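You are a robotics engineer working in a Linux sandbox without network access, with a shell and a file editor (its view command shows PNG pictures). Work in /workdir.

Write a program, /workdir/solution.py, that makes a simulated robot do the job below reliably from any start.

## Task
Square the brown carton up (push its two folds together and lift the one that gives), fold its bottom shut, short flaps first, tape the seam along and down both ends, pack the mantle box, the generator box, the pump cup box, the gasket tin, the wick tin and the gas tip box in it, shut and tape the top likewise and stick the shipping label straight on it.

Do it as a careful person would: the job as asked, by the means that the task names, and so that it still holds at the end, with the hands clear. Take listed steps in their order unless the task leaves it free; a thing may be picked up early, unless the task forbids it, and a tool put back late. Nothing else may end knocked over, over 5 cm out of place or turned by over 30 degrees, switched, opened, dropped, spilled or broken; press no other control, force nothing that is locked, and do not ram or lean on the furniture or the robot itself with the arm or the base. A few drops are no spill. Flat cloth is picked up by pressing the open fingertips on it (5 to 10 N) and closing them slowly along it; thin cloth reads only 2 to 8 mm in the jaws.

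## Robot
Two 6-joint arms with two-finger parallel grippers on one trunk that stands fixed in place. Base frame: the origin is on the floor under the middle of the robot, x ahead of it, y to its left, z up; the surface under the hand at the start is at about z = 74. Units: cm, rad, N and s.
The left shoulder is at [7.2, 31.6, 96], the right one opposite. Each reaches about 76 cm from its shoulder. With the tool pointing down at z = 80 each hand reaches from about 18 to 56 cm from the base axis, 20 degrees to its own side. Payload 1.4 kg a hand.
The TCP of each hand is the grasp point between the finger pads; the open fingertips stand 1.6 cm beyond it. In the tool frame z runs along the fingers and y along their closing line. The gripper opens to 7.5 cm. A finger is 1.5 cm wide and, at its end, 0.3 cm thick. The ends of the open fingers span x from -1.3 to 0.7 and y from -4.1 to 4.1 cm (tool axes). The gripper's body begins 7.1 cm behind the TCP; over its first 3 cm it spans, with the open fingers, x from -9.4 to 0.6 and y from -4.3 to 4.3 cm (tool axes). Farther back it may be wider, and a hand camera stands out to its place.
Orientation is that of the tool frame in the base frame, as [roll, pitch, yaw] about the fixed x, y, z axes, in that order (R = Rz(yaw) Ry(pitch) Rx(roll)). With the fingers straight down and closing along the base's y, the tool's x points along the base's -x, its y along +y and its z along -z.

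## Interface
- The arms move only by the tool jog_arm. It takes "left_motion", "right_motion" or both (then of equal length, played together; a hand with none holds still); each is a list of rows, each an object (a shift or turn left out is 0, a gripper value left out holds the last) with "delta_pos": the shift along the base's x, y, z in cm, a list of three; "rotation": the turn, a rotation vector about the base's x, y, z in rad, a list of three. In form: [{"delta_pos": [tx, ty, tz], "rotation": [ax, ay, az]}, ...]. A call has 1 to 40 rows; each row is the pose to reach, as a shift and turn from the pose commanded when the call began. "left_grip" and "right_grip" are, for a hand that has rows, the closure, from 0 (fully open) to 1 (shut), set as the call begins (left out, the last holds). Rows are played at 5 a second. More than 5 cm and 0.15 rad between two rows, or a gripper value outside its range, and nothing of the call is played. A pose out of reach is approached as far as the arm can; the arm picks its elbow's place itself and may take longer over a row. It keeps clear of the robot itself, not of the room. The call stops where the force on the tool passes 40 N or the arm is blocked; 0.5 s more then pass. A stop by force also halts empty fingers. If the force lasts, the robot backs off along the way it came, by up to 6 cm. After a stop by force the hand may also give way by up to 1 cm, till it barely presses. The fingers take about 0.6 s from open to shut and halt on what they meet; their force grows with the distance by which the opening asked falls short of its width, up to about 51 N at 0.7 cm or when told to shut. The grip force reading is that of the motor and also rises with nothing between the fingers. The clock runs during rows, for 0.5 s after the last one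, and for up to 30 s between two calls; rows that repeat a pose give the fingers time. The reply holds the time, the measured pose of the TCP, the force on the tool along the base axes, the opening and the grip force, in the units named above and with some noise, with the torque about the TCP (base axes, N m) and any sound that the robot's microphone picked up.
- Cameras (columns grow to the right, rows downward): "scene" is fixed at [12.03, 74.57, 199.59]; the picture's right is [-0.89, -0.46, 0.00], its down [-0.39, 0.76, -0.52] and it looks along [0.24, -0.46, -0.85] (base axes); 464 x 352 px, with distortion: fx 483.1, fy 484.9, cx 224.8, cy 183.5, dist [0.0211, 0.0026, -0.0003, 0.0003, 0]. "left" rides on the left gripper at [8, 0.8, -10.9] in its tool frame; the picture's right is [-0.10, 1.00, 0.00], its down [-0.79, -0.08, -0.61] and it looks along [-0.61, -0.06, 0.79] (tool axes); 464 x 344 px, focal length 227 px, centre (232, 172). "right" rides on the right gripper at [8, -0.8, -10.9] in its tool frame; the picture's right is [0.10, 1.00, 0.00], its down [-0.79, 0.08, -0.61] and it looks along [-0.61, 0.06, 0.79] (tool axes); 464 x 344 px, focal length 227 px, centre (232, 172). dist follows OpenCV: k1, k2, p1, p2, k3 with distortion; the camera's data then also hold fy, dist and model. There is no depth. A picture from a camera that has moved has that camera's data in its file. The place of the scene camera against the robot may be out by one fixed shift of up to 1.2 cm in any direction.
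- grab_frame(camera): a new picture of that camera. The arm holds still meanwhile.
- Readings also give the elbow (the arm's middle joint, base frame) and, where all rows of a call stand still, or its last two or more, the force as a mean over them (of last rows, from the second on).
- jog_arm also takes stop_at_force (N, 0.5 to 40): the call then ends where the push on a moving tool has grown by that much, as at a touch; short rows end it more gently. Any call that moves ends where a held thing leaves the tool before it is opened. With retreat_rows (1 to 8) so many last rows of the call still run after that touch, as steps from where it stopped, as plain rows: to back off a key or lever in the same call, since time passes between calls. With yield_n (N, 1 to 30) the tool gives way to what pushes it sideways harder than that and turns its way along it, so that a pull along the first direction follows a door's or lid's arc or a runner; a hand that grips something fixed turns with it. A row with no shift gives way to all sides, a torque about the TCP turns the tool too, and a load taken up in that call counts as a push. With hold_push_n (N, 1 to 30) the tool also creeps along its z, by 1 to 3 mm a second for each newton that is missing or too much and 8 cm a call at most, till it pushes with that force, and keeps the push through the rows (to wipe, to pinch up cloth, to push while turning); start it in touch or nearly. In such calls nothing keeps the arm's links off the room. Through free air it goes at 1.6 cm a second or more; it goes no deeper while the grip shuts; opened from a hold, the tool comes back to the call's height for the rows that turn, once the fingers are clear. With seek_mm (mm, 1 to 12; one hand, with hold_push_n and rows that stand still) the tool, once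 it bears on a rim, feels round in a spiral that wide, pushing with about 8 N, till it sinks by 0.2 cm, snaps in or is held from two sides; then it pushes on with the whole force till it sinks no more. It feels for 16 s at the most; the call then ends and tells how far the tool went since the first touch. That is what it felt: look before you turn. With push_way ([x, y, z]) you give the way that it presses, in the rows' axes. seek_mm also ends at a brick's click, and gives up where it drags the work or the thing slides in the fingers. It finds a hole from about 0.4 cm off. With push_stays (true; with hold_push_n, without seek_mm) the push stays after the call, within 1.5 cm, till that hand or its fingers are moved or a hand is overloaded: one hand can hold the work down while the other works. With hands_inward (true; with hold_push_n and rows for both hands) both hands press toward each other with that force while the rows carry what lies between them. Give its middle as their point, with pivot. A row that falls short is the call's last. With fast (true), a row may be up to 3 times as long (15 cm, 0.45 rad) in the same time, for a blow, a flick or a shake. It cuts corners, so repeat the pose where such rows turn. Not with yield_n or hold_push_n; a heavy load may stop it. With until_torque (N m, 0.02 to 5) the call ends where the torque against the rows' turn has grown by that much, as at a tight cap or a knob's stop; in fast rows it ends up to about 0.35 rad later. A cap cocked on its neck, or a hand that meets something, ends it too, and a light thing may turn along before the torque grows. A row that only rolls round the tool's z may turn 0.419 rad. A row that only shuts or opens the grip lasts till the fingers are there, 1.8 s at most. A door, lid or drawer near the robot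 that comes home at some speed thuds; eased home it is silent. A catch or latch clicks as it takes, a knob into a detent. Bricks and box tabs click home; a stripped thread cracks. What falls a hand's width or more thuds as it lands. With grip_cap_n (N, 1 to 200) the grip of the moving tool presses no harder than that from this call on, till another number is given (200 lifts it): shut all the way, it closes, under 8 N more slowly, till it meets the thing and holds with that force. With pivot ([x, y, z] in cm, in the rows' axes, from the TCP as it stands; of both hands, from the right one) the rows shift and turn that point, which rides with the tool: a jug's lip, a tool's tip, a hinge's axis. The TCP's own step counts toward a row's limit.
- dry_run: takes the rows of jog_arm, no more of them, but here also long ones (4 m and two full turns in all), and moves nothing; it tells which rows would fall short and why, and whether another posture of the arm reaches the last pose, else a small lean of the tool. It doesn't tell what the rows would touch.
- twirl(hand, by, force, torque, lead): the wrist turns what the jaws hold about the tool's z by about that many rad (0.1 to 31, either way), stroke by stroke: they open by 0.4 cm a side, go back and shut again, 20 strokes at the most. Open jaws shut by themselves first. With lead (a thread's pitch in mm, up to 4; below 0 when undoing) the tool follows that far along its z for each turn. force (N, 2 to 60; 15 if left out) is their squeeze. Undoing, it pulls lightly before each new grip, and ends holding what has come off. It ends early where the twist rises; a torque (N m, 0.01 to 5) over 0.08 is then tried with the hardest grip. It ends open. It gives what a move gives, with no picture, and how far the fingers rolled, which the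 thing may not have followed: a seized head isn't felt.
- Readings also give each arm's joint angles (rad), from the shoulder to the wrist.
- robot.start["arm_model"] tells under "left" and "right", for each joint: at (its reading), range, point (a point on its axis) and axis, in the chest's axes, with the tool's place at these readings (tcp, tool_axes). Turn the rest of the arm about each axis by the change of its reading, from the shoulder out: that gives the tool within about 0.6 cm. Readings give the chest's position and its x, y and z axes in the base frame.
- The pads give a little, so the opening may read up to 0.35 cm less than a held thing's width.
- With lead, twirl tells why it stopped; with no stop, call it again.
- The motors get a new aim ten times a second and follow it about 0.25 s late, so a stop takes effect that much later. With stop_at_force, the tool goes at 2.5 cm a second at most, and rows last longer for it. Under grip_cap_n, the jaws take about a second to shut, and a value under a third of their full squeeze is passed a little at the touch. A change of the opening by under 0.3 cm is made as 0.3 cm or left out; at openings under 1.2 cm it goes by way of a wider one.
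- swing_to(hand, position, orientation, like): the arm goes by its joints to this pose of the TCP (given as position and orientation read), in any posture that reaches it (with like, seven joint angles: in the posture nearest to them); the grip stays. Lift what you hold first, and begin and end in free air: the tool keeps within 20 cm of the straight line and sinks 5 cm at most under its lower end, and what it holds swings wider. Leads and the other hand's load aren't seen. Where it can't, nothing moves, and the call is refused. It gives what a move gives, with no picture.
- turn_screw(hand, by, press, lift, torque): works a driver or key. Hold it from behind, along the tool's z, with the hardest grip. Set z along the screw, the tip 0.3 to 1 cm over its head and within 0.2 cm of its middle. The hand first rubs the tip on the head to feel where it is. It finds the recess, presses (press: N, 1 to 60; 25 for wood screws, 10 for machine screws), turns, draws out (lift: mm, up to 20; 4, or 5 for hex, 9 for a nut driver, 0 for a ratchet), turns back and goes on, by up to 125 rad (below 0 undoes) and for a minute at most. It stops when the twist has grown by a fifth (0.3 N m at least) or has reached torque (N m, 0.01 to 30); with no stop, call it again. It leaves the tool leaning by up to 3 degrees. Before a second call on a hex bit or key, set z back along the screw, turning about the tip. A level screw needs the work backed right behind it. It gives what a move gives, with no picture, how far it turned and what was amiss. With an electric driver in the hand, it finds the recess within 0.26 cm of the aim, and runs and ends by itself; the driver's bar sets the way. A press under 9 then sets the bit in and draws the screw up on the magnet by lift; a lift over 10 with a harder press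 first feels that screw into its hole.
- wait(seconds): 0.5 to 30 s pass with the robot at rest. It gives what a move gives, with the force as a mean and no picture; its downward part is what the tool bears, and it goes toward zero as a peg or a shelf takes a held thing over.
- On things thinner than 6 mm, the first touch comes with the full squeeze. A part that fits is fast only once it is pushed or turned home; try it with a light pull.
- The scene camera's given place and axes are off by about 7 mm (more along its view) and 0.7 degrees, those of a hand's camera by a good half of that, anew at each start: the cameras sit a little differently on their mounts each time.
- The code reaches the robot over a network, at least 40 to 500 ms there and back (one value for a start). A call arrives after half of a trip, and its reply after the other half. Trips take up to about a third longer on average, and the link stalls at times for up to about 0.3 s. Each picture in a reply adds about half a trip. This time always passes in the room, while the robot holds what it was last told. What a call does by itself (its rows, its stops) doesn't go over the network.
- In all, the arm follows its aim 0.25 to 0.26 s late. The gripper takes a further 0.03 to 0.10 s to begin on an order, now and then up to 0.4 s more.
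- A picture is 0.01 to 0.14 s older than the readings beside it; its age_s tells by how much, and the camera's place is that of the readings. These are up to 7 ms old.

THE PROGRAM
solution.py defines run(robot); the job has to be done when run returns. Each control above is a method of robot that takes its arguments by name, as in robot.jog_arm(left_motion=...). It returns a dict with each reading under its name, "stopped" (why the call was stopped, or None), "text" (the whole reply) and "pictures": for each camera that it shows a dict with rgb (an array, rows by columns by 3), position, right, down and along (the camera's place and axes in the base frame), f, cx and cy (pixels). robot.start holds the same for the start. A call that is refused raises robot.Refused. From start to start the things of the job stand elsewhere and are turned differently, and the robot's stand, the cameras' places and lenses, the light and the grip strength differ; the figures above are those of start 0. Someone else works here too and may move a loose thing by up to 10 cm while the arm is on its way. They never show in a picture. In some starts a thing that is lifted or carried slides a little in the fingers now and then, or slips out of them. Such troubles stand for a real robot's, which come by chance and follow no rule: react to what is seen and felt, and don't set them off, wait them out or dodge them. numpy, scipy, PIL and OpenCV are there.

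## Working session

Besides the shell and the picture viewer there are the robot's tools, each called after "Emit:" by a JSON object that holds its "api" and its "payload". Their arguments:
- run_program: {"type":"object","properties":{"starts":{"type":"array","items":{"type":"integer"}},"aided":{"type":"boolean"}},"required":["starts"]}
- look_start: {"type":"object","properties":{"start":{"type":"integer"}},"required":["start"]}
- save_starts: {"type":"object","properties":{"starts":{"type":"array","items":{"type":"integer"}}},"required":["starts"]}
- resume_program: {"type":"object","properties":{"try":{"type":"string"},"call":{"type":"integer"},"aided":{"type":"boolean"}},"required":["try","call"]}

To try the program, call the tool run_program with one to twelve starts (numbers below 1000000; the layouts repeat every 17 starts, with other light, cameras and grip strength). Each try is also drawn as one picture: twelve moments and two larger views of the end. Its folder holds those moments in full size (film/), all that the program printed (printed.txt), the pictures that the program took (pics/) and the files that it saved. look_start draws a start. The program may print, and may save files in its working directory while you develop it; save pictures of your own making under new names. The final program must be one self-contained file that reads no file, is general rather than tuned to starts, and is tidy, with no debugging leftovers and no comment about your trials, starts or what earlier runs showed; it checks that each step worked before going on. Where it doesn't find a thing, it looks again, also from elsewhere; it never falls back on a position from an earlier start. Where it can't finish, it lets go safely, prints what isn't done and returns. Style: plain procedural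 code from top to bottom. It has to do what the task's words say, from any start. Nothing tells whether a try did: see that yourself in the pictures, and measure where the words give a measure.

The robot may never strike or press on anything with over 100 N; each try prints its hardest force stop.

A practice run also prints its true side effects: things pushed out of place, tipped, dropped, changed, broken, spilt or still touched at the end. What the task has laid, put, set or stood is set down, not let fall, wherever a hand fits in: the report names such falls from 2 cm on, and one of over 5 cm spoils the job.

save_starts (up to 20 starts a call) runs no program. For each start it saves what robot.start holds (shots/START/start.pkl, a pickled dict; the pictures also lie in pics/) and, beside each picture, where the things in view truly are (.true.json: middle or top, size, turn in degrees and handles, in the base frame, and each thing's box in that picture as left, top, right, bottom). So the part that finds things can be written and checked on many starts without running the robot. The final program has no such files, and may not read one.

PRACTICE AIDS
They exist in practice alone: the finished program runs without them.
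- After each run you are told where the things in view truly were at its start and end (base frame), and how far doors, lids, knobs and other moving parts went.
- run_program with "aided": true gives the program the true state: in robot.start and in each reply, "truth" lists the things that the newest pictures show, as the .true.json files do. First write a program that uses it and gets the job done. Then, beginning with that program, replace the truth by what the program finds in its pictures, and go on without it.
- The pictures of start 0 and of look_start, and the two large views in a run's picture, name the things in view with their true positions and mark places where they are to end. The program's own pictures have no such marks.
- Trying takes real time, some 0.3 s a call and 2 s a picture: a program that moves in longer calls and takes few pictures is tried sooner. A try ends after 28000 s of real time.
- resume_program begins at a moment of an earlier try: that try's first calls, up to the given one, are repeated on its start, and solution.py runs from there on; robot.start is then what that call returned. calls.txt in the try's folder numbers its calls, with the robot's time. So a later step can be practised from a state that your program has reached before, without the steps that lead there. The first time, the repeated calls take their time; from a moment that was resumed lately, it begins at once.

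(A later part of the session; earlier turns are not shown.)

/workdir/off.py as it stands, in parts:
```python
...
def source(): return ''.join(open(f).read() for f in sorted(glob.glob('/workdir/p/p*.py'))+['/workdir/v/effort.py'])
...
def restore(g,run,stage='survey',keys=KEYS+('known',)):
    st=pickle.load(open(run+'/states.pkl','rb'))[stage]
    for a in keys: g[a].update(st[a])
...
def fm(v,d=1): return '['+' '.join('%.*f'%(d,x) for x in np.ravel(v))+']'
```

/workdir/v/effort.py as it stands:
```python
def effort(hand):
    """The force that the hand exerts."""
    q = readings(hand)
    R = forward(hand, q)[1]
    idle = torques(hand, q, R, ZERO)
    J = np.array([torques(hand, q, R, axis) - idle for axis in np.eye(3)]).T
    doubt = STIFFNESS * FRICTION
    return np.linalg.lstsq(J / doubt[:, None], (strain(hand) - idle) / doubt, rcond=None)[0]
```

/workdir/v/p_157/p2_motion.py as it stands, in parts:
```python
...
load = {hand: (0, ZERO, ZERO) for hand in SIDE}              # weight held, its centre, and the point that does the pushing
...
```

```bash
cd /workdir && cat p/p9_pack.py
```

```text
# ---------------------------------------------------------------- turning the carton over and packing it

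# Per item: where the hand lets go in the carton (along, to the left, height, pitch) and how far beyond the item's middle it grips.
# The ends stay low, because the short flaps swing down into the carton when they are creased.
SLOTS = {'mantle box': (-0.4, 2.4, 78.1, 0, 1.7), 'generator box': (-0.4, -3, 78.1, 0, 2.4), 'pump cup box': (-0.5, -2.9, 80, 0, 0.5),
         'gasket tin': (4.7, 3.2, 77.8, 24, 0), 'wick tin': (-0.5, 2.6, 80.6, 0, 0), 'gas tip box': (4.1, -3.3, 77.8, 24, 0)}
FRAGILE = {'mantle box'}


def packing_place():
    """Where the left hand can stand upright inside the carton."""
    y = free_place(rectangle(25, 17), vec(42, 4, 0), 2)[1]
    return free_place(rectangle(25, 17), vec(max(42 + 0.5 * (y - 4), known['table edge'] + 6.5), y, 0), 2)


def clamp(p, angle, spin, gap=0, force=0):
    """Level fingers on both long walls, with p between them. They spin about their length as the carton tips."""
    def waypoint(hand):
        toe = np.interp(spin, (0, 80), (0.05 if hand == 'left' else 0.3, 0.24))
        R, out = tool(toe * X - SIDE[hand] * Y - 0.165 * Z, turn(Y, 70 + spin) @ X), direction(angle + 90 * SIDE[hand])
        return tipped(p + (7.95 + gap) * out, R, -force * out)
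    return waypoint


def bring_on_end(way):
    """Clamp the carton at the first of the places (point, heading, spin), lead it through them and leave it standing on its end."""
    end = vec(52.8, end_place()[1], 91.6)
    both(clamp(*way[0], 2), step=2)
    both(clamp(*way[0]), clamp(*way[0], 0, 5), step=0.6, hold=2)
    both(*[clamp(*place, 0, 5) for place in way[1:] + [(end, 0, 90)]], step=0.7, angle=0.05, hold=2)
    both(clamp(end, 0, 90), clamp(end, 0, 90, 3), clamp(end + vec(-4.8, 0, 7.4), 0, 70, 7), step=1)
    known['on end'] = end_place()


def end_place():
    return vec(50.6, free_place(rectangle(20, 17), vec(47, 0, 0))[1], 0)


def tip_over():
    """Clamp the long walls near their near end, lift that end and lead it on till the carton stands on its far end."""
    middle, ahead, _ = frame(known['carton'], 88.8)
    start, angle = middle - 6.5 * ahead, known['carton'][2]
    swing({hand: [clamp(start + vec(3, 0, 8.2), angle, 0, 5)(hand)] for hand in SIDE}, jaws=dict.fromkeys(SIDE, 0), grip_cap_n=200)
    way = ((start[0], 88.8, 0, 0), (start[0] + 1.5, 93, 20, 0.2), (38.5, 97.7, 55, 0.7), (43, 97, 80, 1), (48, 95.2, 88, 1))
    bring_on_end([(vec(x, start[1] + part * (end_place()[1] - start[1]), z), (1 - part) * angle, spin) for x, z, spin, part in way])


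def shift_on_end():
    middle, ahead, _ = frame(known['on end'], 91.6)
    start = middle + 2.2 * ahead, known['on end'][2], 90
    swing({hand: [clamp(start[0] + vec(-2, 0, 7.4), start[1], 70, 7)(hand)] for hand in SIDE}, jaws=dict.fromkeys(SIDE, 0))
    bring_on_end([start])


def see_on_end():
    """Whether the carton is seen to stand on its end."""
    corners, faces = open_carton(UPRIGHT)(np.zeros(8))
    model = placed(((corners - 79.2 * Z) @ turn(Y, -90).T + 85.3 * Z, faces + [[4, 5, 6, 7]]))
    views = []
    for offset in (vec(-22, 22, 22), vec(-24, 14, 28)):
        views += watch(frame(known['on end'], 88)[0] - 4 * X, SIDE, offset)
        place, score = best_fit(model, [known['on end'] + x * X for x in (-3, 0, 3)], [2, 1.5, 5], views, 'tan', 20)
        if score > 0.16:
            known['on end'] = place
            return True
    return False


def take_top_flap():
    """Grip the left top flap of the carton that stands on its end. Tells whether that worked."""
    if (np.abs(known['on end'] - end_place()) > (2.5, 4, 10)).any():
        shift_on_end()
        return False
    middle, ahead, left = frame(known['on end'], 85.4)
    p, R = middle - 10.4 * ahead + 7.7 * left, tool(tilted(ahead, 82), -Z)
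    before, above = (p - 4.8 * ahead + 0.7 * Z, R), (p - 5.5 * ahead + 9 * Z + left, turn(left, 18) @ R)
    swing({'left': [above], 'right': [parked('right')]}, jaws={'left': 4.2})
    go('left', before, (p, R), step=1, hold=2)
    grip('left', 0, hold=5)
    if width('left') > 0.12:
        return True
    go('left', before, above, jaws=4.2, step=1)
    return False


def set_upright():
    """Let the carton swing under the hand that holds its top flap, and set it down. Tells whether it has left its end."""
    def held(p, pitch):
        return p, tool(tilted(X, pitch), -X - Z)

    known['carton'], known['rim'] = np.r_[packing_place(), np.zeros(5)], UPRIGHT
    (p, R, _), end = aim['left'], frame(known['carton'], 89.7)[0] + 7.7 * Y
    if go('left', (p + 3 * Z, R), held(vec(39, (p[1] + end[1]) / 2, 92), 55), held(vec(40.5, end[1] - 1, 94), 25),
          (end + 2.5 * Z, lean('left', *held(end + 2.5 * Z, 0), 0.04)), step=1, angle=0.05):
        go('left', (end - 0.4 * Z, lean('left', *held(end, -3), 0.04)), step=0.5, hold=2)
        grip('left', 3)
        go('left', held(end + 7 * Z, 15))
    else:                          # it has slipped, and fallen either onto its bottom or back onto its end
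        p, R, _ = aim['left']
        known['on end'][:2] = known['carton'][:2] = (p + 5.5 * R[:, 2] - 7.7 * Y)[:2]
        known['on end'][0] += 4
        go('left', (p - 3 * R[:, 2] + 2 * Z, R), jaws=3)
        withdraw('left')
        if see_on_end():
            return False
    see_carton((2, 2, 5, 1, 4, 4, 4, 5))
    return True


def turn_over():
    for _ in range(3):
        tip_over()
        if see_on_end():
            break
        see_carton((3, 3, 8, 0.5, 0.1, 0.1, 0.1, 0.1))
    else:
        raise Trouble('the carton does not tip onto its end')
    if not any((attempt == 0 or see_on_end()) and take_top_flap() and set_upright() for attempt in range(7)):
        raise Trouble('the carton cannot be set upright')


def carton_room(p, R):
    """How far the hand and its camera stay from the open carton."""
    middle, ahead, left = frame(known['carton'])
    points = p + ((HAND_CORNERS[:, None] + HAND_CORNERS) / 2) @ R.T
    return (np.abs((points - middle) @ np.array([ahead, left, Z]).T) - (HALF_LENGTH + CARD, HALF_WIDTH + CARD, UPRIGHT + FLAP)).max(2).min()


def grasp(name, room):
    """How to take an item with so much room from the carton, or half of it: the pose, and the width between the jaws."""
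    _, length, breadth, _ = ORDER[name]
    wished, beyond = SLOTS[name][3:]
    turns = range(0, 360, 15 if 'tin' in name else 90 if length < 5.5 else 180)
    options = [(abs(pitch - wished) * (0.3 + length / 9) + 1.5 * abs(side) + 1.2 * abs(skew) + 9 * (quarter % 180 > 0) * (length > breadth),
                quarter, pitch, side, skew)
               for quarter in turns for pitch in range(-12, 49, 4) for side in range(-18, 19, 6) for skew in (0, -8, 8)]
    for least, (_, quarter, pitch, side, skew) in itertools.product((room, room / 2), sorted(options)):
        along, across = direction(known[name][2] + quarter + skew), breadth if quarter % 180 == 0 else length
        R = turn(along, side) @ tool(tilted(along, pitch), -along)
        p = frame(known[name], BOARD + 1 + abs(sin(side)) * across / 3)[0] + beyond * along - 1.6 * R[2, 2] * Z + 0.3 * R[:, 0]
        if all(carton_room(q, R) > least and margin('left', q, R) > 0.07 for q in (p, p - 4 * R[:, 2])):
            return p, R, across
    return None


def see_item(name):
    """Look for an item all over the left half of the table."""
    views = []
    for target in (known[name], known['order board'], packing_place() + 16 * Y):
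        views += watch(frame(target, BOARD)[0], ['left'], vec(-12, -3, 30))
        place, score = find_item(name, views, within(known[name], 14 + 16 * (len(views) - 1)) & ~inside(rectangle(25, 18), known['carton']))
        if score > least_score(name):
            known[name] = place
            return
    raise Trouble('the %s is not to be seen' % name)


def take_item(name):
    """Pick an item up; gives the pose that the hand took it at."""
    for room in (1.4, 1.4, 2.2, 3, 3, 1.4):
        plan = grasp(name, room)
        if not plan and not off_place(packing_place() - 4 * Y, (3, 2.5, 9)):
            raise Trouble('the %s is out of reach' % name)
        if not plan:
            carry_to(packing_place() - 4 * Y)
            continue
        p, R, across = plan
        swing({'left': [over('left', p, R, 17), over('left', p, R, 11)], 'right': [parked('right')] * 2}, jaws={'left': OPEN}, hold=3)
        place, score = fit_item(name, [look('left')], known[name])
        if score < least_score(name):
            see_item(name)
            continue
        moved, known[name] = np.linalg.norm(place[:2] - known[name][:2]), place
        plan = grasp(name, room)
        if moved > 1.5 or not plan:
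            continue
        p, R, across = plan
        swing({'left': [over('left', p, R, 10), over('left', p, R, 4)]}, jaws={'left': min(OPEN, across + 2.6)}, grip_cap_n=200)
        go('left', (p, R), step=0.8, hold=2)
        grip('left', 0, hold=8, grip_cap_n=14 if name in FRAGILE else 28)
        gripped = min(abs(width('left') - size) for size in ORDER[name][1:]) < 0.7
        if gripped and go('left', over('left', p, R, 4), over('left', p, R, 12), step=1.5):
            return p, R
        go('left', aim['left'], over('left', p, R, 11), jaws=OPEN, grip_cap_n=200, step=1)
    raise Trouble('the %s cannot be picked up' % name)


def dangles(name, p, R):
    """Whether a long item, taken at a pose, is seen to have swung down about the grip."""
    colour, length, breadth, height = ORDER[name]
    if length < 6:
        return False
    corners, faces = placed(prism(rectangle(length, breadth), BOARD, BOARD + height))(known[name][:3])
    corners = (corners - p) @ R
    corners -= corners.mean(0) * Y
    view = dict(look('left'), camera=mounted('left'))

    def swung(x):
        return corners @ turn(Y, x[0]).T + x[1:], faces

    def overlap(x):
        outline = cv2.convexHull(project(view['camera'], swung(x)[0]).astype(np.int32))
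        return (cv2.fillPoly(np.zeros_like(view['free']), [outline], 1) * (colour_map(view, colour) - 0.35)).sum()

    fits = [fit(swung, (angle, 0, 0, 0), [12, 0.3, 0.15, 0.35], [view], colour)[0] for angle in (0, -35, -70)]
    return abs(max(fits, key=overlap)[0]) > 30


def put_back(name, p, R):
    """Stand a dangling item's low end where it lay, and lay the item down about that end."""
    reach = ORDER[name][1] / 2 + SLOTS[name][4]
    along = -unit(level(R[:, 0]))
    arc = [p + reach * ((cos(angle) - 1) * along + sin(angle) * Z) for angle in range(60, -1, -15)]
    arc = [(point, lean('left', point, R, 0.07)) for point in [arc[0] + 5 * Z] + arc]
    go('left', *by_joints('left', aim['left'], beside_carton(), over('left', p, R, 17), arc[0]), step=2.2, angle=0.1)
    go('left', *arc, step=0.6, hold=2)
    grip('left', OPEN, grip_cap_n=200)
    go('left', over('left', p, R, 11))


def in_carton(along, aside, height, pitch):
    """A pose of the left hand in or over the carton, pitched further where reaching there takes that.

    A pitched hand also leans sideways, which lets its fingers come nearer to the wall.
    """
    middle, ahead, left = frame(known['carton'])
    p = middle + along * ahead + aside * left + height * Z
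    options = [(p, turn(ahead, 0.08 * pitch * aside) @ tool(tilted(ahead, angle), -ahead)) for angle in range(pitch, 45)]
    return max(options, key=lambda option: min(margin('left', *option), 0.06))


def beside_carton():
    return in_carton(-2, 17, 101, 0)


def stow(name, taken_at, R):
    """Lower the held item through the middle of the opening, where the hand fits, and let go of it in its slot.

    Tells whether it is in the carton. An item that hangs askew lands on its far edge and falls back, so it is let go farther on.
    """
    along, aside, height, pitch, _ = SLOTS[name]
    slant, entry = np.clip(math.degrees(math.asin(-R[2, 0])) - pitch, -10, 35), 0.2 + 0.163 * pitch
    along, height = along + 0.05 * slant, height + 0.02 * abs(slant) * (height > 79)
    beyond = max(along, entry + 1.1) if pitch else along          # the far row comes down clear of the near one
    places = [(entry, aside / 2, z) for z in (100.5, 97, 94, 90, 87, 84)] + [(entry, aside, 83.3), ((entry + beyond) / 2, aside, 81.5)]
    for _ in range(3):
        way = [in_carton(*place, pitch) for place in places]
        if go('left', *by_joints('left', aim['left'], beside_carton()), way[0], step=2.2, angle=0.1, hold=1):
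            if dangles(name, taken_at, R):
                put_back(name, taken_at, R)
                return False
            go('left', *way[1:], *[in_carton(end, aside, height, pitch) for end in (beyond, along)], step=0.8, angle=0.05, hold=2)
        p, (middle, ahead, left) = aim['left'][0], frame(known['carton'])
        over_opening = abs((p - middle) @ ahead) < 8 and abs((p - middle) @ left) < 5
        let_go = width('left') < 1.5 or over_opening and p[2] < height + 3
        if let_go:
            grip('left', min(OPEN, width('left') + 1), grip_cap_n=200)
        if over_opening:
            go('left', *[waypoint for waypoint in way[:0:-1] if waypoint[0][2] > p[2]], way[0], step=1.3, angle=0.07)
        see_carton((1, 1, 3, 0.5, 3, 3, 3, 3), SIDE if let_go else ['right'])
        if let_go:
            return over_opening
        swing({'right': [parked('right')]})
    raise Trouble('the %s does not go into the carton' % name)


def pack():
    for name in ORDER:
        if off_place(packing_place(), (4, 6.5, 15)):
            carry_to(packing_place())
        if not any(stow(name, *take_item(name)) for _ in range(4)):
            raise Trouble('the %s keeps slipping from the fingers' % name)
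```

```bash
cd /workdir && cat > t_gun.py <<'EOF'
import off,pickle,glob,numpy as np,time
from off import fm
g={}
exec(off.source(),g)
print([k for k in pickle.load(open('runs/144_start17/states.pkl','rb'))])
for run,places in (('runs/144_start17',[[30.8,-25.1,78.3,351.9,0.1,-0.6],[36,-20,78.3,20,0,0],[38,-15,77.2,-30,0,0]]),):
    st=pickle.load(open(run+'/states.pkl','rb'))
    stage=[k for k in st if k in('fold_flaps','true_up')][-1]
    off.restore(g,run,stage)
    for pl in places:
        t=time.time()
        try:
            r=g['plan_fetch'](np.array(pl,float)); print(pl,'ok',fm(r[0][0]),fm(r[2][0]),'%.1fs'%(time.time()-t))
        except Exception as e: print(pl,'fail',e,'%.1fs'%(time.time()-t))
EOF
python3 t_gun.py; grep -n -i 'fallen\|topple\|fetch' runs/148_start19/log.txt | head; grep -n 'HAND_CORNERS' p/*.py
```

```text
['178']
3:188 fallen seen [27.7 -22.9 76.0 13.4 27.2 -89.2] true ([35.9, -21.6, 78.1], [[27.3, -23.1, 74.3]], 10.0, 90)
4:201 fallen seen [30.3 -27.3 78.1 4.8 -3.8 -7.0] true ([38.6, -25.2, 77.6], [[29.4, -27.7, 78.1]], 5.0, 12)
8:220 fallen seen [41.8 -37.6 78.0 -0.2 -2.9 -0.6] true ([50.0, -36.1, 78.1], [[40.6, -37.8, 78.1]], 0.0, 0)
p/p1_geometry.py:104:HAND_CORNERS = np.array([[x, side * y, z] for side in (1, -1)
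p/p8b_fetch.py:69:    points = np.vstack([p + np.vstack([HAND_CORNERS, carried]) @ R.T, wrist])
p/p9_pack.py:127:    points = p + ((HAND_CORNERS[:, None] + HAND_CORNERS) / 2) @ R.TTraceback (most recent call last):
  File "/workdir/t_gun.py", line 8, in <module>
    stage=[k for k in st if k in('fold_flaps','true_up')][-1]
          ~~~~~~~~~~~~~~~~~~~~~~~~~~~~~~~~~~~~~~~~~~~~~~~^^^^
IndexError: list index out of range
```

Emit:
{"api": "run_program", "payload": {"starts": [118,126,128,129]}}

```text
start 118: the program ran to its end; ended at 1158 s after 445 calls; force stops 0; side effects: none; picture: runs/159_start118/film.png
truly, at the start (base frame, cm): brown carton middle [40.2, -0.7, 74.2], turned -91.0 degrees; mantle box middle [56.8, 30.3, 76.7], turned -96.0 degrees; brown carton inside top [35.7, -0.6, 81.8], turned -91.0 degrees; generator box middle [35.3, 31.3, 76.4], turned -96.0 degrees; pump cup box middle [56.0, 19.8, 76.6], turned -92.0 degrees; gasket tin middle [46.3, 31.5, 76.4], turned -96.0 degrees; wick tin middle [45.6, 20.5, 76.8], turned -92.0 degrees; gas tip box middle [34.5, 20.3, 76.5], turned -91.0 degrees; shipping label middle [41.5, -51.7, 82.7], turned -92.0 degrees; brown carton back bottom flap middle [31.0, -15.6, 75.1], turned to 0.0 degrees (shut 90.0, open 0.0); brown carton back wall middle [39.9, -15.7, 75.1], turned to 178.0 degrees (shut 90.0, open 0.0); brown carton front bottom flap middle [31.3, -0.6, 74.2], turned to 0.0 degrees (shut 90.0, open 0.0); brown carton left bottom flap middle [31.7, 2.9, 74.8], turned to 0.0 degrees (shut 90.0, open 0.0); brown carton left wall middle [40.2, 2.8, 74.8], turned to 2.0 degrees (shut 90.0, open 0.0); brown carton back top flap middle [48.8, -15.8, 75.1], turned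 to 0.0 degrees (shut 90.0, open 0.0); brown carton front top flap middle [49.1, -0.9, 74.2], turned to 0.0 degrees (shut 90.0, open 0.0)
truly, at the end (base frame, cm): brown carton middle [44.3, 2.7, 79.2], turned 10.0 degrees; shipping label middle [45.5, -1.5, 84.5], turned -80.0 degrees; red tape gun middle [42.1, -36.4, 78.1], turned -3.0 degrees; brown carton left top flap middle [38.5, -6.1, 83.9], turned to 90.0 degrees (shut 90.0, open 0.0); brown carton back top flap middle [46.5, -8.6, 84.3], turned to 90.0 degrees (shut 90.0, open 0.0); brown carton left wall middle [34.8, -6.8, 79.2], turned to 89.4 degrees (shut 90.0, open 0.0); order board middle [45.4, 26.1, 74.6], turned -94.0 degrees; brown carton back wall middle [47.2, -12.4, 79.2], turned to 90.6 degrees (shut 90.0, open 0.0); packing tool board middle [42.2, -43.2, 74.6], turned -92.0 degrees; brown carton front top flap middle [45.0, -1.0, 84.3], turned to 90.3 degrees (shut 90.0, open 0.0); label feeder middle [44.1, -51.8, 78.9], turned -92.0 degrees; brown carton right top flap middle [53.0, -3.5, 83.9], turned to 90.0 degrees (shut 90.0, open 0.0)
truly, parts that move: brown carton back bottom flap turns from 90 (shut) to 0 (open) degrees: 0 at the start, -11.1 to 90.3 on the way, 90 at the end; brown carton back wall turns from 90 (shut) to 0 (open) degrees: 178 at the start, 45 to 178 on the way, 90.6 at the end; brown carton front bottom flap turns from 90 (shut) to 0 (open) degrees: 0 at the start, -0.7 to 90.3 on the way, 90 at the end; brown carton left bottom flap turns from 90 (shut) to 0 (open) degrees: 0 at the start, 0 to 163.1 on the way, 89.7 at the end; brown carton left wall turns from 90 (shut) to 0 (open) degrees: 2 at the start, 2 to 135 on the way, 89.4 at the end; brown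 carton back top flap turns from 90 (shut) to 0 (open) degrees: 0 at the start, -1.4 to 90.3 on the way, 90 at the end; brown carton front top flap turns from 90 (shut) to 0 (open) degrees: 0 at the start, -1.7 to 90.3 on the way, 90.3 at the end; brown carton left top flap turns from 90 (shut) to 0 (open) degrees: 0 at the start, -1.8 to 164.7 on the way, 90 at the end
The carton is packed, taped and labelled.

start 126: the program ran to its end; ended at 1392 s after 478 calls; force stops 0; side effects: none; picture: runs/159_start126/film.png
truly, at the start (base frame, cm): brown carton middle [40.4, -10.3, 74.2], turned 13.0 degrees; mantle box middle [56.5, 29.4, 76.7], turned -145.0 degrees; brown carton inside top [41.4, -14.6, 81.8], turned 13.0 degrees; generator box middle [43.2, 46.3, 76.4], turned -145.0 degrees; pump cup box middle [48.1, 23.1, 76.6], turned -141.0 degrees; gasket tin middle [50.6, 38.1, 76.4], turned -145.0 degrees; wick tin middle [41.8, 31.5, 76.8], turned -141.0 degrees; gas tip box middle [34.4, 39.7, 76.5], turned -141.0 degrees; shipping label middle [48.0, -50.4, 82.7], turned -88.0 degrees; brown carton left top flap middle [35.1, -2.8, 74.8], turned to 0.0 degrees (shut 90.0, open 0.0); brown carton left wall middle [37.0, -11.1, 74.8], turned to 2.0 degrees (shut 90.0, open 0.0); brown carton front top flap middle [38.4, -1.6, 74.2], turned to 0.0 degrees (shut 90.0, open 0.0); brown carton left bottom flap middle [38.9, -19.3, 74.8], turned to 0.0 degrees (shut 90.0, open 0.0); brown carton front bottom flap middle [42.4, -18.9, 74.2], turned to 0.0 degrees (shut 90.0, open 0.0); brown carton back top flap middle [53.0, 1.8, 75.1], turned to 0.0 degrees (shut 90.0, open 0.0); brown carton back wall middle [55.0, -6.9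, 75.1], turned to 178.0 degrees (shut 90.0, open 0.0)
truly, at the end (base frame, cm): brown carton middle [42.3, 1.5, 79.2], turned 11.0 degrees; shipping label middle [43.2, -2.7, 84.6], turned -78.0 degrees; brown carton left top flap middle [36.5, -7.4, 83.9], turned to 90.0 degrees (shut 90.0, open 0.0); brown carton back top flap middle [44.5, -9.8, 84.3], turned to 90.0 degrees (shut 90.0, open 0.0); brown carton left wall middle [32.8, -8.1, 79.2], turned to 89.8 degrees (shut 90.0, open 0.0); brown carton back wall middle [45.2, -13.6, 79.2], turned to 90.2 degrees (shut 90.0, open 0.0); order board middle [45.9, 35.2, 74.6], turned -143.0 degrees; red tape gun middle [48.7, -35.4, 78.1], turned 1.0 degrees; brown carton front top flap middle [43.0, -2.2, 84.3], turned to 90.3 degrees (shut 90.0, open 0.0); brown carton right top flap middle [51.0, -4.7, 83.8], turned to 91.5 degrees (shut 90.0, open 0.0); packing tool board middle [48.3, -41.9, 74.6], turned -88.0 degrees; label feeder middle [50.6, -50.3, 78.9], turned -88.0 degrees; copper reserve cap middle [37.5, 61.2, 76.1], turned -90.0 degrees; black outer flame cap middle [46.0, 61.2, 76.4], turned -90.0 degrees
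truly, parts that move: brown carton left top flap turns from 90 (shut) to 0 (open) degrees: 0 at the start, -1.3 to 162.4 on the way, 90 at the end; brown carton left wall turns from 90 (shut) to 0 (open) degrees: 2 at the start, 2 to 135 on the way, 89.8 at the end; brown carton front top flap turns from 90 (shut) to 0 (open) degrees: 0 at the start, -1.1 to 90.3 on the way, 90.3 at the end; brown carton left bottom flap turns from 90 (shut) to 0 (open) degrees: 0 at the start, 0 to 166.2 on the way, 89.7 at the end; brown carton front bottom flap turns from 90 (shut) to 0 (open) degrees: 0 at the start, 0 to 90.3 on the way, 90.2 at the end; brown carton back top flap turns from 90 (shut) to 0 (open) degrees: 0 at the start, -1.1 to 90.4 on the way, 90 at the end; brown carton back wall turns from 90 (shut) to 0 (open) degrees: 178 at the start, 45 to 178 on the way, 90.2 at the end; brown carton back bottom flap turns from 90 (shut) to 0 (open) degrees: 0 at the start, -10.3 to 90.3 on the way, 90 at the end
The carton is packed, taped and labelled.

start 128: the program ran to its end; ended at 1297 s after 460 calls; force stops 0; side effects: none; picture: runs/159_start128/film.png
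truly, at the start (base frame, cm): brown carton middle [40.9, 0.1, 74.2], turned -94.0 degrees; mantle box middle [55.2, 25.6, 76.7], turned -152.0 degrees; brown carton inside top [36.4, 0.4, 81.8], turned -94.0 degrees; generator box middle [44.0, 43.9, 76.4], turned -152.0 degrees; pump cup box middle [46.2, 20.3, 76.6], turned -148.0 degrees; gasket tin middle [50.4, 34.9, 76.4], turned -152.0 degrees; wick tin middle [40.9, 29.4, 76.8], turned -148.0 degrees; gas tip box middle [34.5, 38.4, 76.5], turned -147.0 degrees; shipping label middle [47.5, -49.8, 82.7], turned -90.0 degrees; brown carton front bottom flap middle [32.0, 0.7, 74.2], turned to 0.0 degrees (shut 90.0, open 0.0); brown carton back bottom flap middle [31.1, -14.3, 75.1], turned to 0.0 degrees (shut 90.0, open 0.0); brown carton left bottom flap middle [32.6, 4.2, 74.8], turned to 0.0 degrees (shut 90.0, open 0.0); brown carton back wall middle [39.9, -14.8, 75.1], turned to 178.0 degrees (shut 90.0, open 0.0); brown carton left wall middle [41.1, 3.6, 74.8], turned to 2.0 degrees (shut 90.0, open 0.0); order board middle [45.4, 32.6, 74.6], turned -150.0 degrees; brown carton front top flap middle [49.7, -0.4, 74.2], turned to 0.0 degrees (shut 90.0, open 0.0)
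truly, at the end (base frame, cm): brown carton middle [43.5, 2.4, 79.2], turned 10.0 degrees; shipping label middle [44.2, -1.1, 84.5], turned -79.0 degrees; brown carton left top flap middle [37.6, -6.6, 83.9], turned to 90.0 degrees (shut 90.0, open 0.0); brown carton back top flap middle [45.4, -9.0, 84.3], turned to 90.0 degrees (shut 90.0, open 0.0); order board middle [45.4, 32.6, 74.6], turned -150.0 degrees; brown carton back wall middle [46.1, -12.7, 79.2], turned to 89.3 degrees (shut 90.0, open 0.0); brown carton left wall middle [33.8, -7.2, 79.2], turned to 90.7 degrees (shut 90.0, open 0.0); red tape gun middle [49.0, -34.9, 78.1], turned 1.0 degrees; brown carton front top flap middle [44.2, -1.3, 84.3], turned to 90.3 degrees (shut 90.0, open 0.0); packing tool board middle [48.0, -41.3, 74.6], turned -90.0 degrees; label feeder middle [50.1, -49.8, 78.9], turned -90.0 degrees; copper reserve cap middle [37.5, 61.2, 76.1], turned -90.0 degrees; black outer flame cap middle [46.0, 61.2, 76.4], turned -90.0 degrees
truly, parts that move: brown carton front bottom flap turns from 90 (shut) to 0 (open) degrees: 0 at the start, -0.6 to 90.3 on the way, 90 at the end; brown carton back bottom flap turns from 90 (shut) to 0 (open) degrees: 0 at the start, -11.8 to 90.3 on the way, 90 at the end; brown carton left bottom flap turns from 90 (shut) to 0 (open) degrees: 0 at the start, 0 to 168.7 on the way, 89.7 at the end; brown carton back wall turns from 90 (shut) to 0 (open) degrees: 178 at the start, 45 to 178 on the way, 89.3 at the end; brown carton left wall turns from 90 (shut) to 0 (open) degrees: 2 at the start, 2 to 135 on the way, 90.7 at the end; brown carton front top flap turns from 90 (shut) to 0 (open) degrees: 0 at the start, -1.7 to 90.3 on the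 way, 90.3 at the end; brown carton back top flap turns from 90 (shut) to 0 (open) degrees: 0 at the start, -1.2 to 90.3 on the way, 90 at the end; brown carton left top flap turns from 90 (shut) to 0 (open) degrees: 0 at the start, -1.4 to 164 on the way, 90 at the end
The carton is packed, taped and labelled.

start 129: the program ran to its end; ended at 225 s after 81 calls; force stops 0; side effects: none; picture: runs/159_start129/film.png
truly, at the start (base frame, cm): brown carton middle [45.4, -5.9, 74.2], turned -86.0 degrees; mantle box middle [56.6, 14.4, 76.7], turned -172.0 degrees; brown carton inside top [40.9, -6.2, 81.8], turned -86.0 degrees; generator box middle [52.3, 35.4, 76.4], turned -172.0 degrees; pump cup box middle [46.3, 12.5, 76.6], turned -168.0 degrees; gasket tin middle [55.2, 24.8, 76.4], turned -172.0 degrees; wick tin middle [44.4, 22.8, 76.8], turned -168.0 degrees; gas tip box middle [41.4, 33.5, 76.5], turned -167.0 degrees; shipping label middle [52.6, -56.0, 82.7], turned -89.0 degrees; brown carton left bottom flap middle [36.7, -3.0, 74.8], turned to 0.0 degrees (shut 90.0, open 0.0); brown carton front bottom flap middle [36.5, -6.5, 74.2], turned to 0.0 degrees (shut 90.0, open 0.0); brown carton back bottom flap middle [37.5, -21.5, 75.1], turned to 0.0 degrees (shut 90.0, open 0.0); brown carton left wall middle [45.2, -2.4, 74.8], turned to 2.0 degrees (shut 90.0, open 0.0); brown carton back wall middle [46.4, -20.9, 75.1], turned to 178.0 degrees (shut 90.0, open 0.0); copper reserve cap middle [42.5, 56.2, 76.1], turned -90.0 degrees; brown carton left top flap middle [53.6, -1.9, 74.8], turned to 0.0 degrees (shut 90.0, open 0.0)
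truly, at the end (base frame, cm): mantle box middle [56.6, 14.4, 76.7], turned -172.0 degrees; generator box middle [52.3, 35.4, 76.4], turned -171.0 degrees; gasket tin middle [55.2, 24.8, 76.4], turned -172.0 degrees; wick tin middle [44.4, 22.8, 76.8], turned -168.0 degrees; gas tip box middle [41.4, 33.5, 76.5], turned -167.0 degrees; shipping label middle [52.6, -56.0, 82.7], turned -89.0 degrees; brown carton right top flap middle [37.3, -14.1, 82.1], turned to 1.1 degrees (shut 90.0, open 0.0); brown carton back top flap middle [40.0, -6.4, 89.7], turned to -0.4 degrees (shut 90.0, open 0.0); brown carton left bottom flap middle [29.6, 12.9, 81.4], turned to -0.4 degrees (shut 90.0, open 0.0); brown carton right wall middle [29.4, -11.1, 81.3], turned to 68.8 degrees (shut 90.0, open 0.0); brown carton back wall middle [31.7, -3.2, 88.8], turned to 111.2 degrees (shut 90.0, open 0.0); brown carton left wall middle [37.4, 9.8, 82.3], turned to 68.8 degrees (shut 90.0, open 0.0); brown carton right bottom flap middle [21.6, -7.9, 80.5], turned to 1.0 degrees (shut 90.0, open 0.0); brown carton left top flap middle [45.3, 6.8, 83.1], turned to -0.8 degrees (shut 90.0, open 0.0); brown carton back bottom flap middle [23.5, 0.0, 87.9], turned to 1.1 degrees (shut 90.0, open 0.0); order board middle [49.7, 24.3, 74.6], turned -170.0 degrees
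truly, parts that move: brown carton left bottom flap turns from 90 (shut) to 0 (open) degrees: 0 at the start, -0.5 to 0 on the way, -0.4 at the end; brown carton front bottom flap turns from 90 (shut) to 0 (open) degrees: 0 at the start, 0 to 1.3 on the way, 1.1 at the end; brown carton back bottom flap turns from 90 (shut) to 0 (open) degrees: 0 at the start, -4.3 to 6.1 on the way, 1.1 at the end; brown carton left wall turns from 90 (shut) to 0 (open) degrees: 2 at the start, 2 to 135 on the way, 68.8 at the end; brown carton back wall turns from 90 (shut) to 0 (open) degrees: 178 at the start, 45 to 178 on the way, 111.2 at the end; brown carton left top flap turns from 90 (shut) to 0 (open) degrees: 0 at the start, -1.3 to 0 on the way, -0.8 at the end; brown carton back top flap turns from 90 (shut) to 0 (open) degrees: 0 at the start, -0.4 to 0 on the way, -0.4 at the end; brown carton front top flap turns from 90 (shut) to 0 (open) degrees: 0 at the start, 0 to 1.1 on the way, 1.1 at the end
Stopped: the carton is not to be seen. Not done: squaring the carton, folding the bottom shut, taping the bottom, turning the carton over, packing, folding the top shut, taping the top, sticking the label on, putting the tape gun back.
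```

View /workdir/runs/159_start129/film.png

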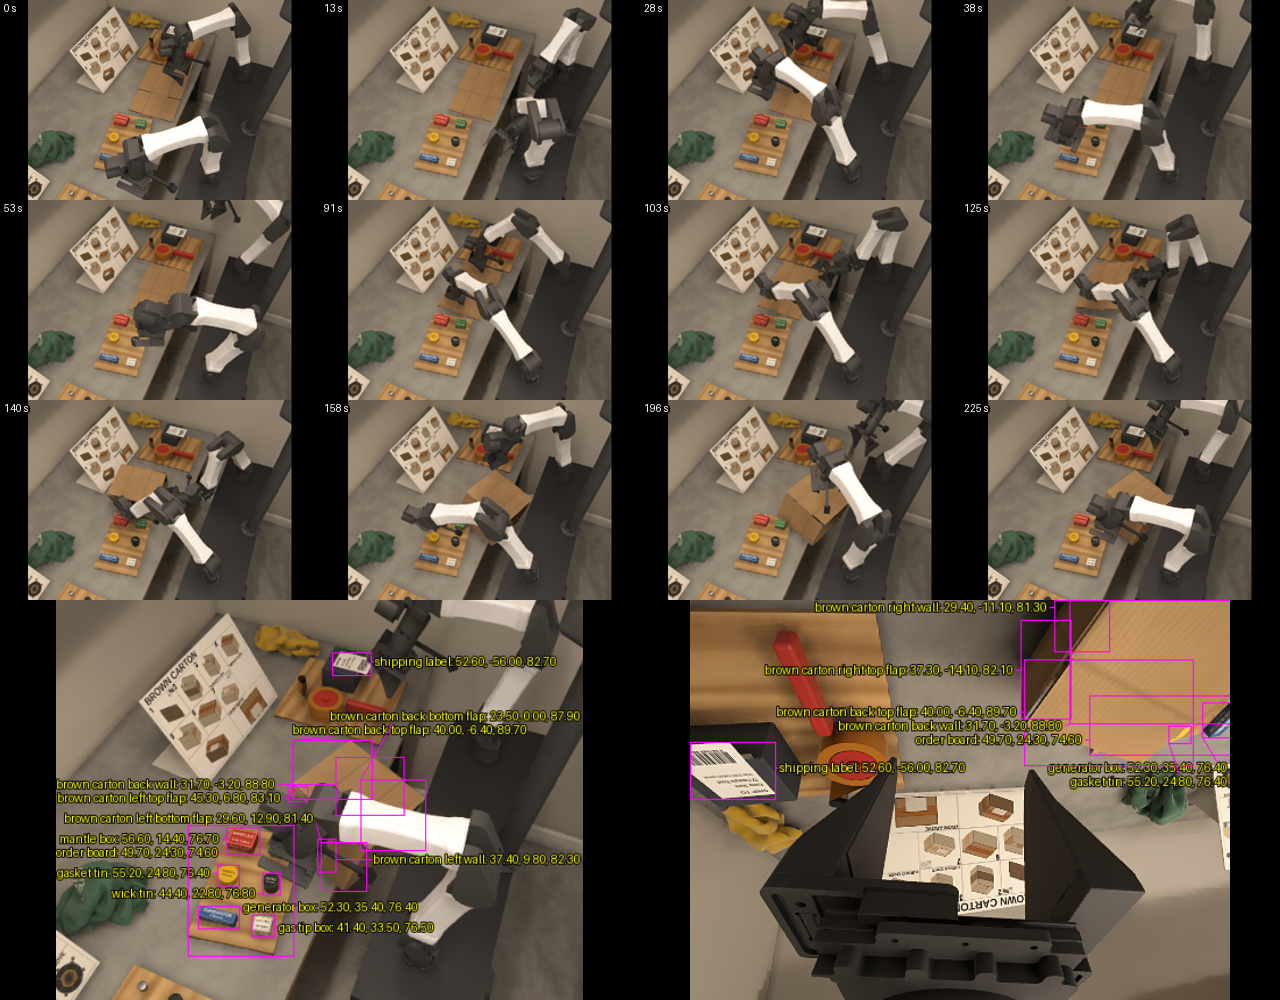

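```bash
cd /workdir && cat p/p6_job.py && cut -c1-170 runs/159_start129/calls.txt | tail -48
```

```text
# ---------------------------------------------------------------- looking round

SURVEY = np.array([[0.89, -0.22, 1.59, 1.32, 2.13, -0.49], [0.68, -0.19, 1.93, 1.4, 2.36, -1.0],
                   [1.0, -0.06, 2.47, 1.24, 2.45, -0.47], [0.62, 0.11, 2.37, -0.23, 2.34, -1.66],
                   [0.08, 0.66, 0.88, 1.41, 1.03, -0.98], [0.34, 0.55, 0.97, 1.18, 1.64, 0.56],
                   [0.08, 0.74, 0.95, 1.42, 0.82, 1.33], [-0.22, 0.34, 1.34, 1.13, 1.52, 1.49],
                   [0.08, 0.56, 1.49, 0.59, 0.85, 1.43], [0.06, -0.27, 2.52, 0.27, 1.02, 1.28],
                   [-0.53, -0.58, 2.1, 1.18, 0.96, 0.71], [-0.38, -0.31, 1.56, 1.35, 1.28, 0.3]])
known = {}                        # where things were seen last, or are expected: x, y, heading and more


def survey():
    """Look round with both hands, calibrate the arms on these views and find everything; if need be, again from elsewhere."""
    views = []
    for change in (0, 0.1, -0.1):
        for q in SURVEY:
            swing({hand: [forward(hand, q + change * vec(0.5, -0.5, 0, -0.5, 1, -2))[:2]] for hand in SIDE},
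                  jaws=dict.fromkeys(SIDE, OPEN), hold=3)
            views = views[-31:] + [look(hand) for hand in SIDE]
        try:
            calibrate(views)
            balance(views)
            return take_stock(views)
        except Trouble as trouble:
            last_trouble = trouble
    raise last_trouble


def take_stock(views):
    def note(name, found, least=0.25):
        if found[1] < least:
            raise Trouble('the %s is not to be seen' % name)
        known[name] = found[0]

    coloured = [name for name in ORDER if ORDER[name][0] in HUES]
    for name in coloured:
        note(name, find_item(name, views, GRID[..., 1] > 0), least_score(name))
    middle = np.median([known[name] for name in coloured], axis=0)
    note('order board', find_board(ORDER_BOARD, views, within(middle, 9), range(0, 180, 4)))
    for name in ORDER.keys() - coloured:
        note(name, find_item(name, views, inside(ORDER_BOARD, known['order board'])), least_score(name))
    note('gun', find_gun(views, GRID[..., 1] < 0))
    note('label', find_label(views, within(known['gun'][:2] - (14, 10), 16)))
    note('tool board', find_board(TOOL_BOARD, views, within(known['label'][:2] + (0.5, 8.5), 4), known['label'][2] + np.arange(-6, 7, 2)))
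    known['sheet'] = sheet_foot(views)
    known['table edge'] = known['tool board'][0] - 19.5
    note('flat carton', find_flat(views, room_map() > 0))


def room_map():
    """How far each cell between the boards is from them."""
    between_boards = (GRID[..., 1] > known['tool board'][1]) & (GRID[..., 1] < known['order board'][1])
    free = between_boards & ~inside(ORDER_BOARD, known['order board']) & ~inside(TOOL_BOARD, known['tool board'])
    room, depth = (cv2.distanceTransform(cells.astype(np.uint8), cv2.DIST_L2, 5) for cells in (free, ~free))
    return CELL * (room - depth)


def free_place(outline, wish, room=1.5):
    """The place beside the wished one where an outline has so much room between the boards, or the most."""
    rim = np.vstack([np.linspace(a, b, 40) for a, b in zip(outline, np.roll(outline, 1, 0))]) @ turn(Z, wish[2]).T
    shifts = np.arange(-20, 20, 0.25)
    cells = (rim[:, :2] + wish[:2] + shifts[:, None, None] * Y[:2] - GRID[0, 0, :2]) / CELL
    rooms = sample(room_map(), cells[..., ::-1]).min(1)
    return wish + shifts[np.argmax(np.minimum(rooms, room) - 0.01 * np.abs(shifts))] * Y


def frame(place, z=0):
    """Middle, forward axis and left axis of something that lies level."""
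    return vec(place[0], place[1], z), direction(place[2]), direction(place[2] + 90)


# ---------------------------------------------------------------- squaring the carton

def see_flat():
    for offset in (vec(-14, 19, 33), vec(-20, 14, 38), vec(-8, 22, 30)):
        views = watch(frame(known['flat carton'], TABLE)[0], offset=offset)
        place, score = fit(placed(FLAT_CARTON), known['flat carton'], [1.5, 1.5, 4], views, 'tan')
        if score < 0.33:
            place, score = find_flat(views, room_map() > 0)
        if score > 0.33:
            known['flat carton'] = vec(place[0], place[1], wrapped(place[2]))
            return known['flat carton']
    raise Trouble('the flat carton is not to be seen')


def drag_flat(start, goal):
    """Press a finger of each hand on the flat carton and slide it, keeping off the boards."""
    mean = (start[2] + goal[2]) / 2
    apart = min(13, 10.3 / max(0.1, abs(sin(mean))))
    way = [start] + [free_place(FLAT, place) for place in np.linspace(start, goal, 7)[1:-1]] + [goal]

    def spot(hand, place):
        return frame(place, 75)[0] + turn(Z, place[2] - mean) @ vec(0, apart * SIDE[hand], 0)

    def press(place, up=0, force=0, drag=0):
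        def waypoint(hand):
            p, along = spot(hand, place) + up * Z, unit(spot(hand, goal) - spot(hand, start))
            return leaning(hand, p, tool(tilted(outward(hand, p), 10), -X), drag * along - force * Z)
        return waypoint

    swing({hand: [press(start, 5)(hand)] for hand in SIDE}, jaws=dict.fromkeys(SIDE, 0))
    both(press(start, 1.2), step=1)
    both(press(start), press(start, 0, 7), step=0.4)
    both(*[press(place, 0, 7, 3) for place in way], step=0.9, hold=2)
    both(press(goal), press(goal, 6), step=1.5)


def lay_out():
    """Bring the flat carton to where both hands can work on it. Large turns are made in steps, near the table's edge."""
    for _ in range(12):
        place = see_flat()
        if abs(place[2]) > 35:
            x = max(39, known['table edge'] + 11)
            goal = free_place(FLAT, vec(x, place[1], place[2] - (35 if abs(place[0] - x) < 3 else 10) * np.sign(place[2])))
        else:
            goal = free_place(FLAT, vec(min(51, known['sheet'] - 13.3), place[1], 0))
        if (np.abs(place - goal) < (1.5, 2, 5)).all():
            return
        drag_flat(place, goal)
        known['flat carton'] = goal
    raise Trouble('the flat carton does not slide into place')


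def on_flap(ahead, left, pitch):
    """Axes for jaws that take the flat carton's near flap by its faces."""
    return tool(tilted(ahead, 90 - pitch) * cos(12) + left * sin(12), -left)


def hook_flap():
    """Get a finger of the right hand under the upper layer's long flap while the left holds the carton, and grip it."""
    for _ in range(4):
        middle, ahead, left = frame(known['flat carton'], TABLE)
        R = on_flap(ahead, left, 33)

        def finger(along, up, force=ZERO, R=R, opening=OPEN):
            return tipped(middle - 6.5 * left + along * ahead + up * Z + (opening / 2 + 0.3) * R[:, 1] * np.sign(R[2, 1]), R, force)

        def pin(aside, up, force=0):
            p = middle + (aside - 0.5) * left + 2.5 * ahead + up * Z
            return leaning('left', p, tool(0.45 * ahead - 0.9 * left - Z, -ahead), -force * Z)

        swing({'left': [pin(12, 10)], 'right': [finger(-13, 9)]}, jaws={'left': 0, 'right': OPEN})
        move({'left': [pin(0, 3)], 'right': [finger(-14, 2.5)]}, step=1.5)
        move({'left': [pin(0, 0.8), pin(0, 0.8, 12)], 'right': [finger(-14, 0.5), finger(-14, -0.9)]}, step=0.35, hold=1)
        floor = pose('right')[0][2] - finger(0, 0)[0][2]
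        go('right', finger(-14, floor + 0.6), finger(-13, floor + 0.15), finger(-11, floor + 0.25), step=0.4)
        edge = (pose('right')[0] - finger(0, 0)[0]) @ ahead
        go('right', finger(edge + 0.1, floor + 1.4, ahead + Z), finger(edge + 3, floor + 0.9, 4 * ahead + Z), step=0.4)
        depth = (pose('right')[0] - finger(0, 0)[0]) @ ahead
        go('right', finger(depth, floor + 0.7), step=0.4)
        go('left', pin(0, 0.8), pin(0, 4), pin(12, 10), step=2)
        go('right', finger(depth + 1.2, floor + 7.5, R=on_flap(ahead, left, 29), opening=0.4), jaws=0, step=1, hold=4)
        if 0.12 < width('right') < 0.45:
            return
        go('right', finger(depth, floor + 1.5), finger(-14.5, 1.5), finger(-14, 9), jaws=OPEN, step=0.8)
        lay_out()
    raise Trouble('the flap of the flat carton cannot be gripped')


def square_up():
    """Press the two folds toward each other and raise the upper layer, on past square because the card springs back."""
    _, ahead, left = frame(known['flat carton'])
    far = level(pose('right')[0]) + TABLE * Z + 24.7 * left + 23.5 * ahead            # where the left fold meets the table
    shift = far[1] - free_place(rectangle(25, 22), vec(far[0] - 12.5, min(far[1], 8) - 11, 0))[1] - 11

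    def opened(angle, push=0, gap=0, up=0):
        pitch, bend = np.interp(angle, [15, 75], [24, 0]), np.interp(angle, [30, 75, 100, 130], [0, 12, 10, 13])
        along, normal = np.array([ahead, Z]) @ turn(left, pitch).T
        fold = far - 12.9 * along - np.interp(angle, [30, 90], [0, shift]) * left + CARD * normal
        held = fold - (15 * cos(angle) + 9.5) * left - 12 * along + (15 * sin(angle) + 0.4 + 7 * sin(bend)) * normal
        stop = fold - 2 * along
        force = push * unit(held - stop + np.interp(angle, [0, 40], [4, 0]) * normal)
        R = tool(0.4 * ahead - np.interp(angle, [40, 100], [0.05, 0.8]) * left - Z, -ahead)
        tip = stop + (0.6 + gap) * left + R[:, 2] * min(stop[2] - 74.5, 3) / -R[2, 2]
        twist = turn(ahead, np.interp(angle, [2, 15, 40, 65], [0, 6, 6, 0]))
        return {'left': tipped(tip + up * Z, R, force),
                'right': (held, twist @ on_flap(ahead, left, pitch + bend), -force - np.interp(angle, [70, 100], [0, 7]) * Z)}.get

    swing({'left': [opened(2, gap=3.5, up=7)('left')], 'right': [opened(2)('right')]})
    go('left', opened(2, gap=3)('left'), step=1.5)
    go('left', opened(2)('left'), step=0.6)
    both(opened(2, 6), step=0.6)
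    both(*[opened(angle, push) for angle, push in ((15, 7), (30, 8), (50, 8), (65, 7), (80, 6), (100, 4))], step=0.7, hold=2)
    both(opened(100, gap=5, up=4), opened(110, gap=12, up=10), opened(128, gap=17, up=18), step=1, hold=2)
    go('right', opened(110)('right'), opened(90)('right')[:2], step=1.2)
    if width('right') < 0.12:
        raise Trouble('the carton slipped from the fingers')


def stand_up():
    """Hang the squared carton from its flap, turn it lengthwise and set it down bottom up."""
    def held(pitch, yaw):
        return turn(Z, -yaw) @ turn(Y, pitch) @ on_flap(X, Y, 0)

    known['carton'], known['rim'] = np.r_[folding_place(), 0, 0, 0, 0, -5], BOTTOM_UP
    middle, ahead, left = frame(known['carton'], 99.2)
    p, end, R = aim['right'][0], middle + ahead - 8.4 * left, held(96, 90 - known['carton'][2])
    if go('right', (p + 7 * Z, held(25, 0)), (vec(39, p[1], 106), held(60, 0)), (vec(35, p[1] - 3, 105), held(76, 35)),
          (vec(38, end[1], 105), R), (end + 3 * Z, lean('right', end + 3 * Z, R, 0.04)), step=1.5, angle=0.07):
        go('right', (end, R), step=0.5, hold=2)
        grip('right', 3)
        go('right', (end + vec(-3, 0, 6), turn(Y, -10) @ R))
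    else:                          # it has slipped, and with luck stands under the hand
        p, R = pose('right')
        angle = heading(-R[:, 0])
        known['carton'][:3] = *(p - direction(angle) + 8.4 * direction(angle + 90))[:2], angle
        withdraw('right')
    see_carton((2, 2, 4, 10, 4, 4, 4, 6))
34 53.5 s jog_arm
35 53.8 s grab_frame
36 54.2 s grab_frame
37 78.7 s jog_arm
38 79.0 s grab_frame
39 79.4 s grab_frame
40 83.2 s jog_arm
41 85.0 s jog_arm
42 87.4 s jog_arm
43 91.4 s jog_arm
44 94.0 s jog_arm
45 97.9 s jog_arm
46 98.2 s grab_frame
47 98.6 s grab_frame
48 103.2 s jog_arm
49 106.1 s jog_arm
50 109.9 s jog_arm
51 113.3 s jog_arm
52 116.5 s jog_arm
53 118.1 s jog_arm
54 122.2 s jog_arm
55 124.6 s jog_arm
56 126.6 s jog_arm
57 128.4 s jog_arm
58 130.4 s jog_arm
59 132.0 s jog_arm
60 140.1 s jog_arm
61 146.7 s jog_arm
62 149.4 s jog_arm
63 155.2 s jog_arm
64 157.0 s jog_arm
65 158.0 s jog_arm
66 161.2 s jog_arm
67 165.9 s jog_arm
68 166.2 s grab_frame
69 166.6 s grab_frame
70 179.6 s jog_arm
71 179.9 s grab_frame
72 180.3 s grab_frame
73 195.9 s jog_arm
74 196.2 s grab_frame
75 196.7 s grab_frame
76 214.7 s jog_arm
77 215.7 s jog_arm
78 218.9 s jog_arm
79 220.5 s jog_arm
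80 221.5 s jog_arm
81 224.7 s jog_arm
```

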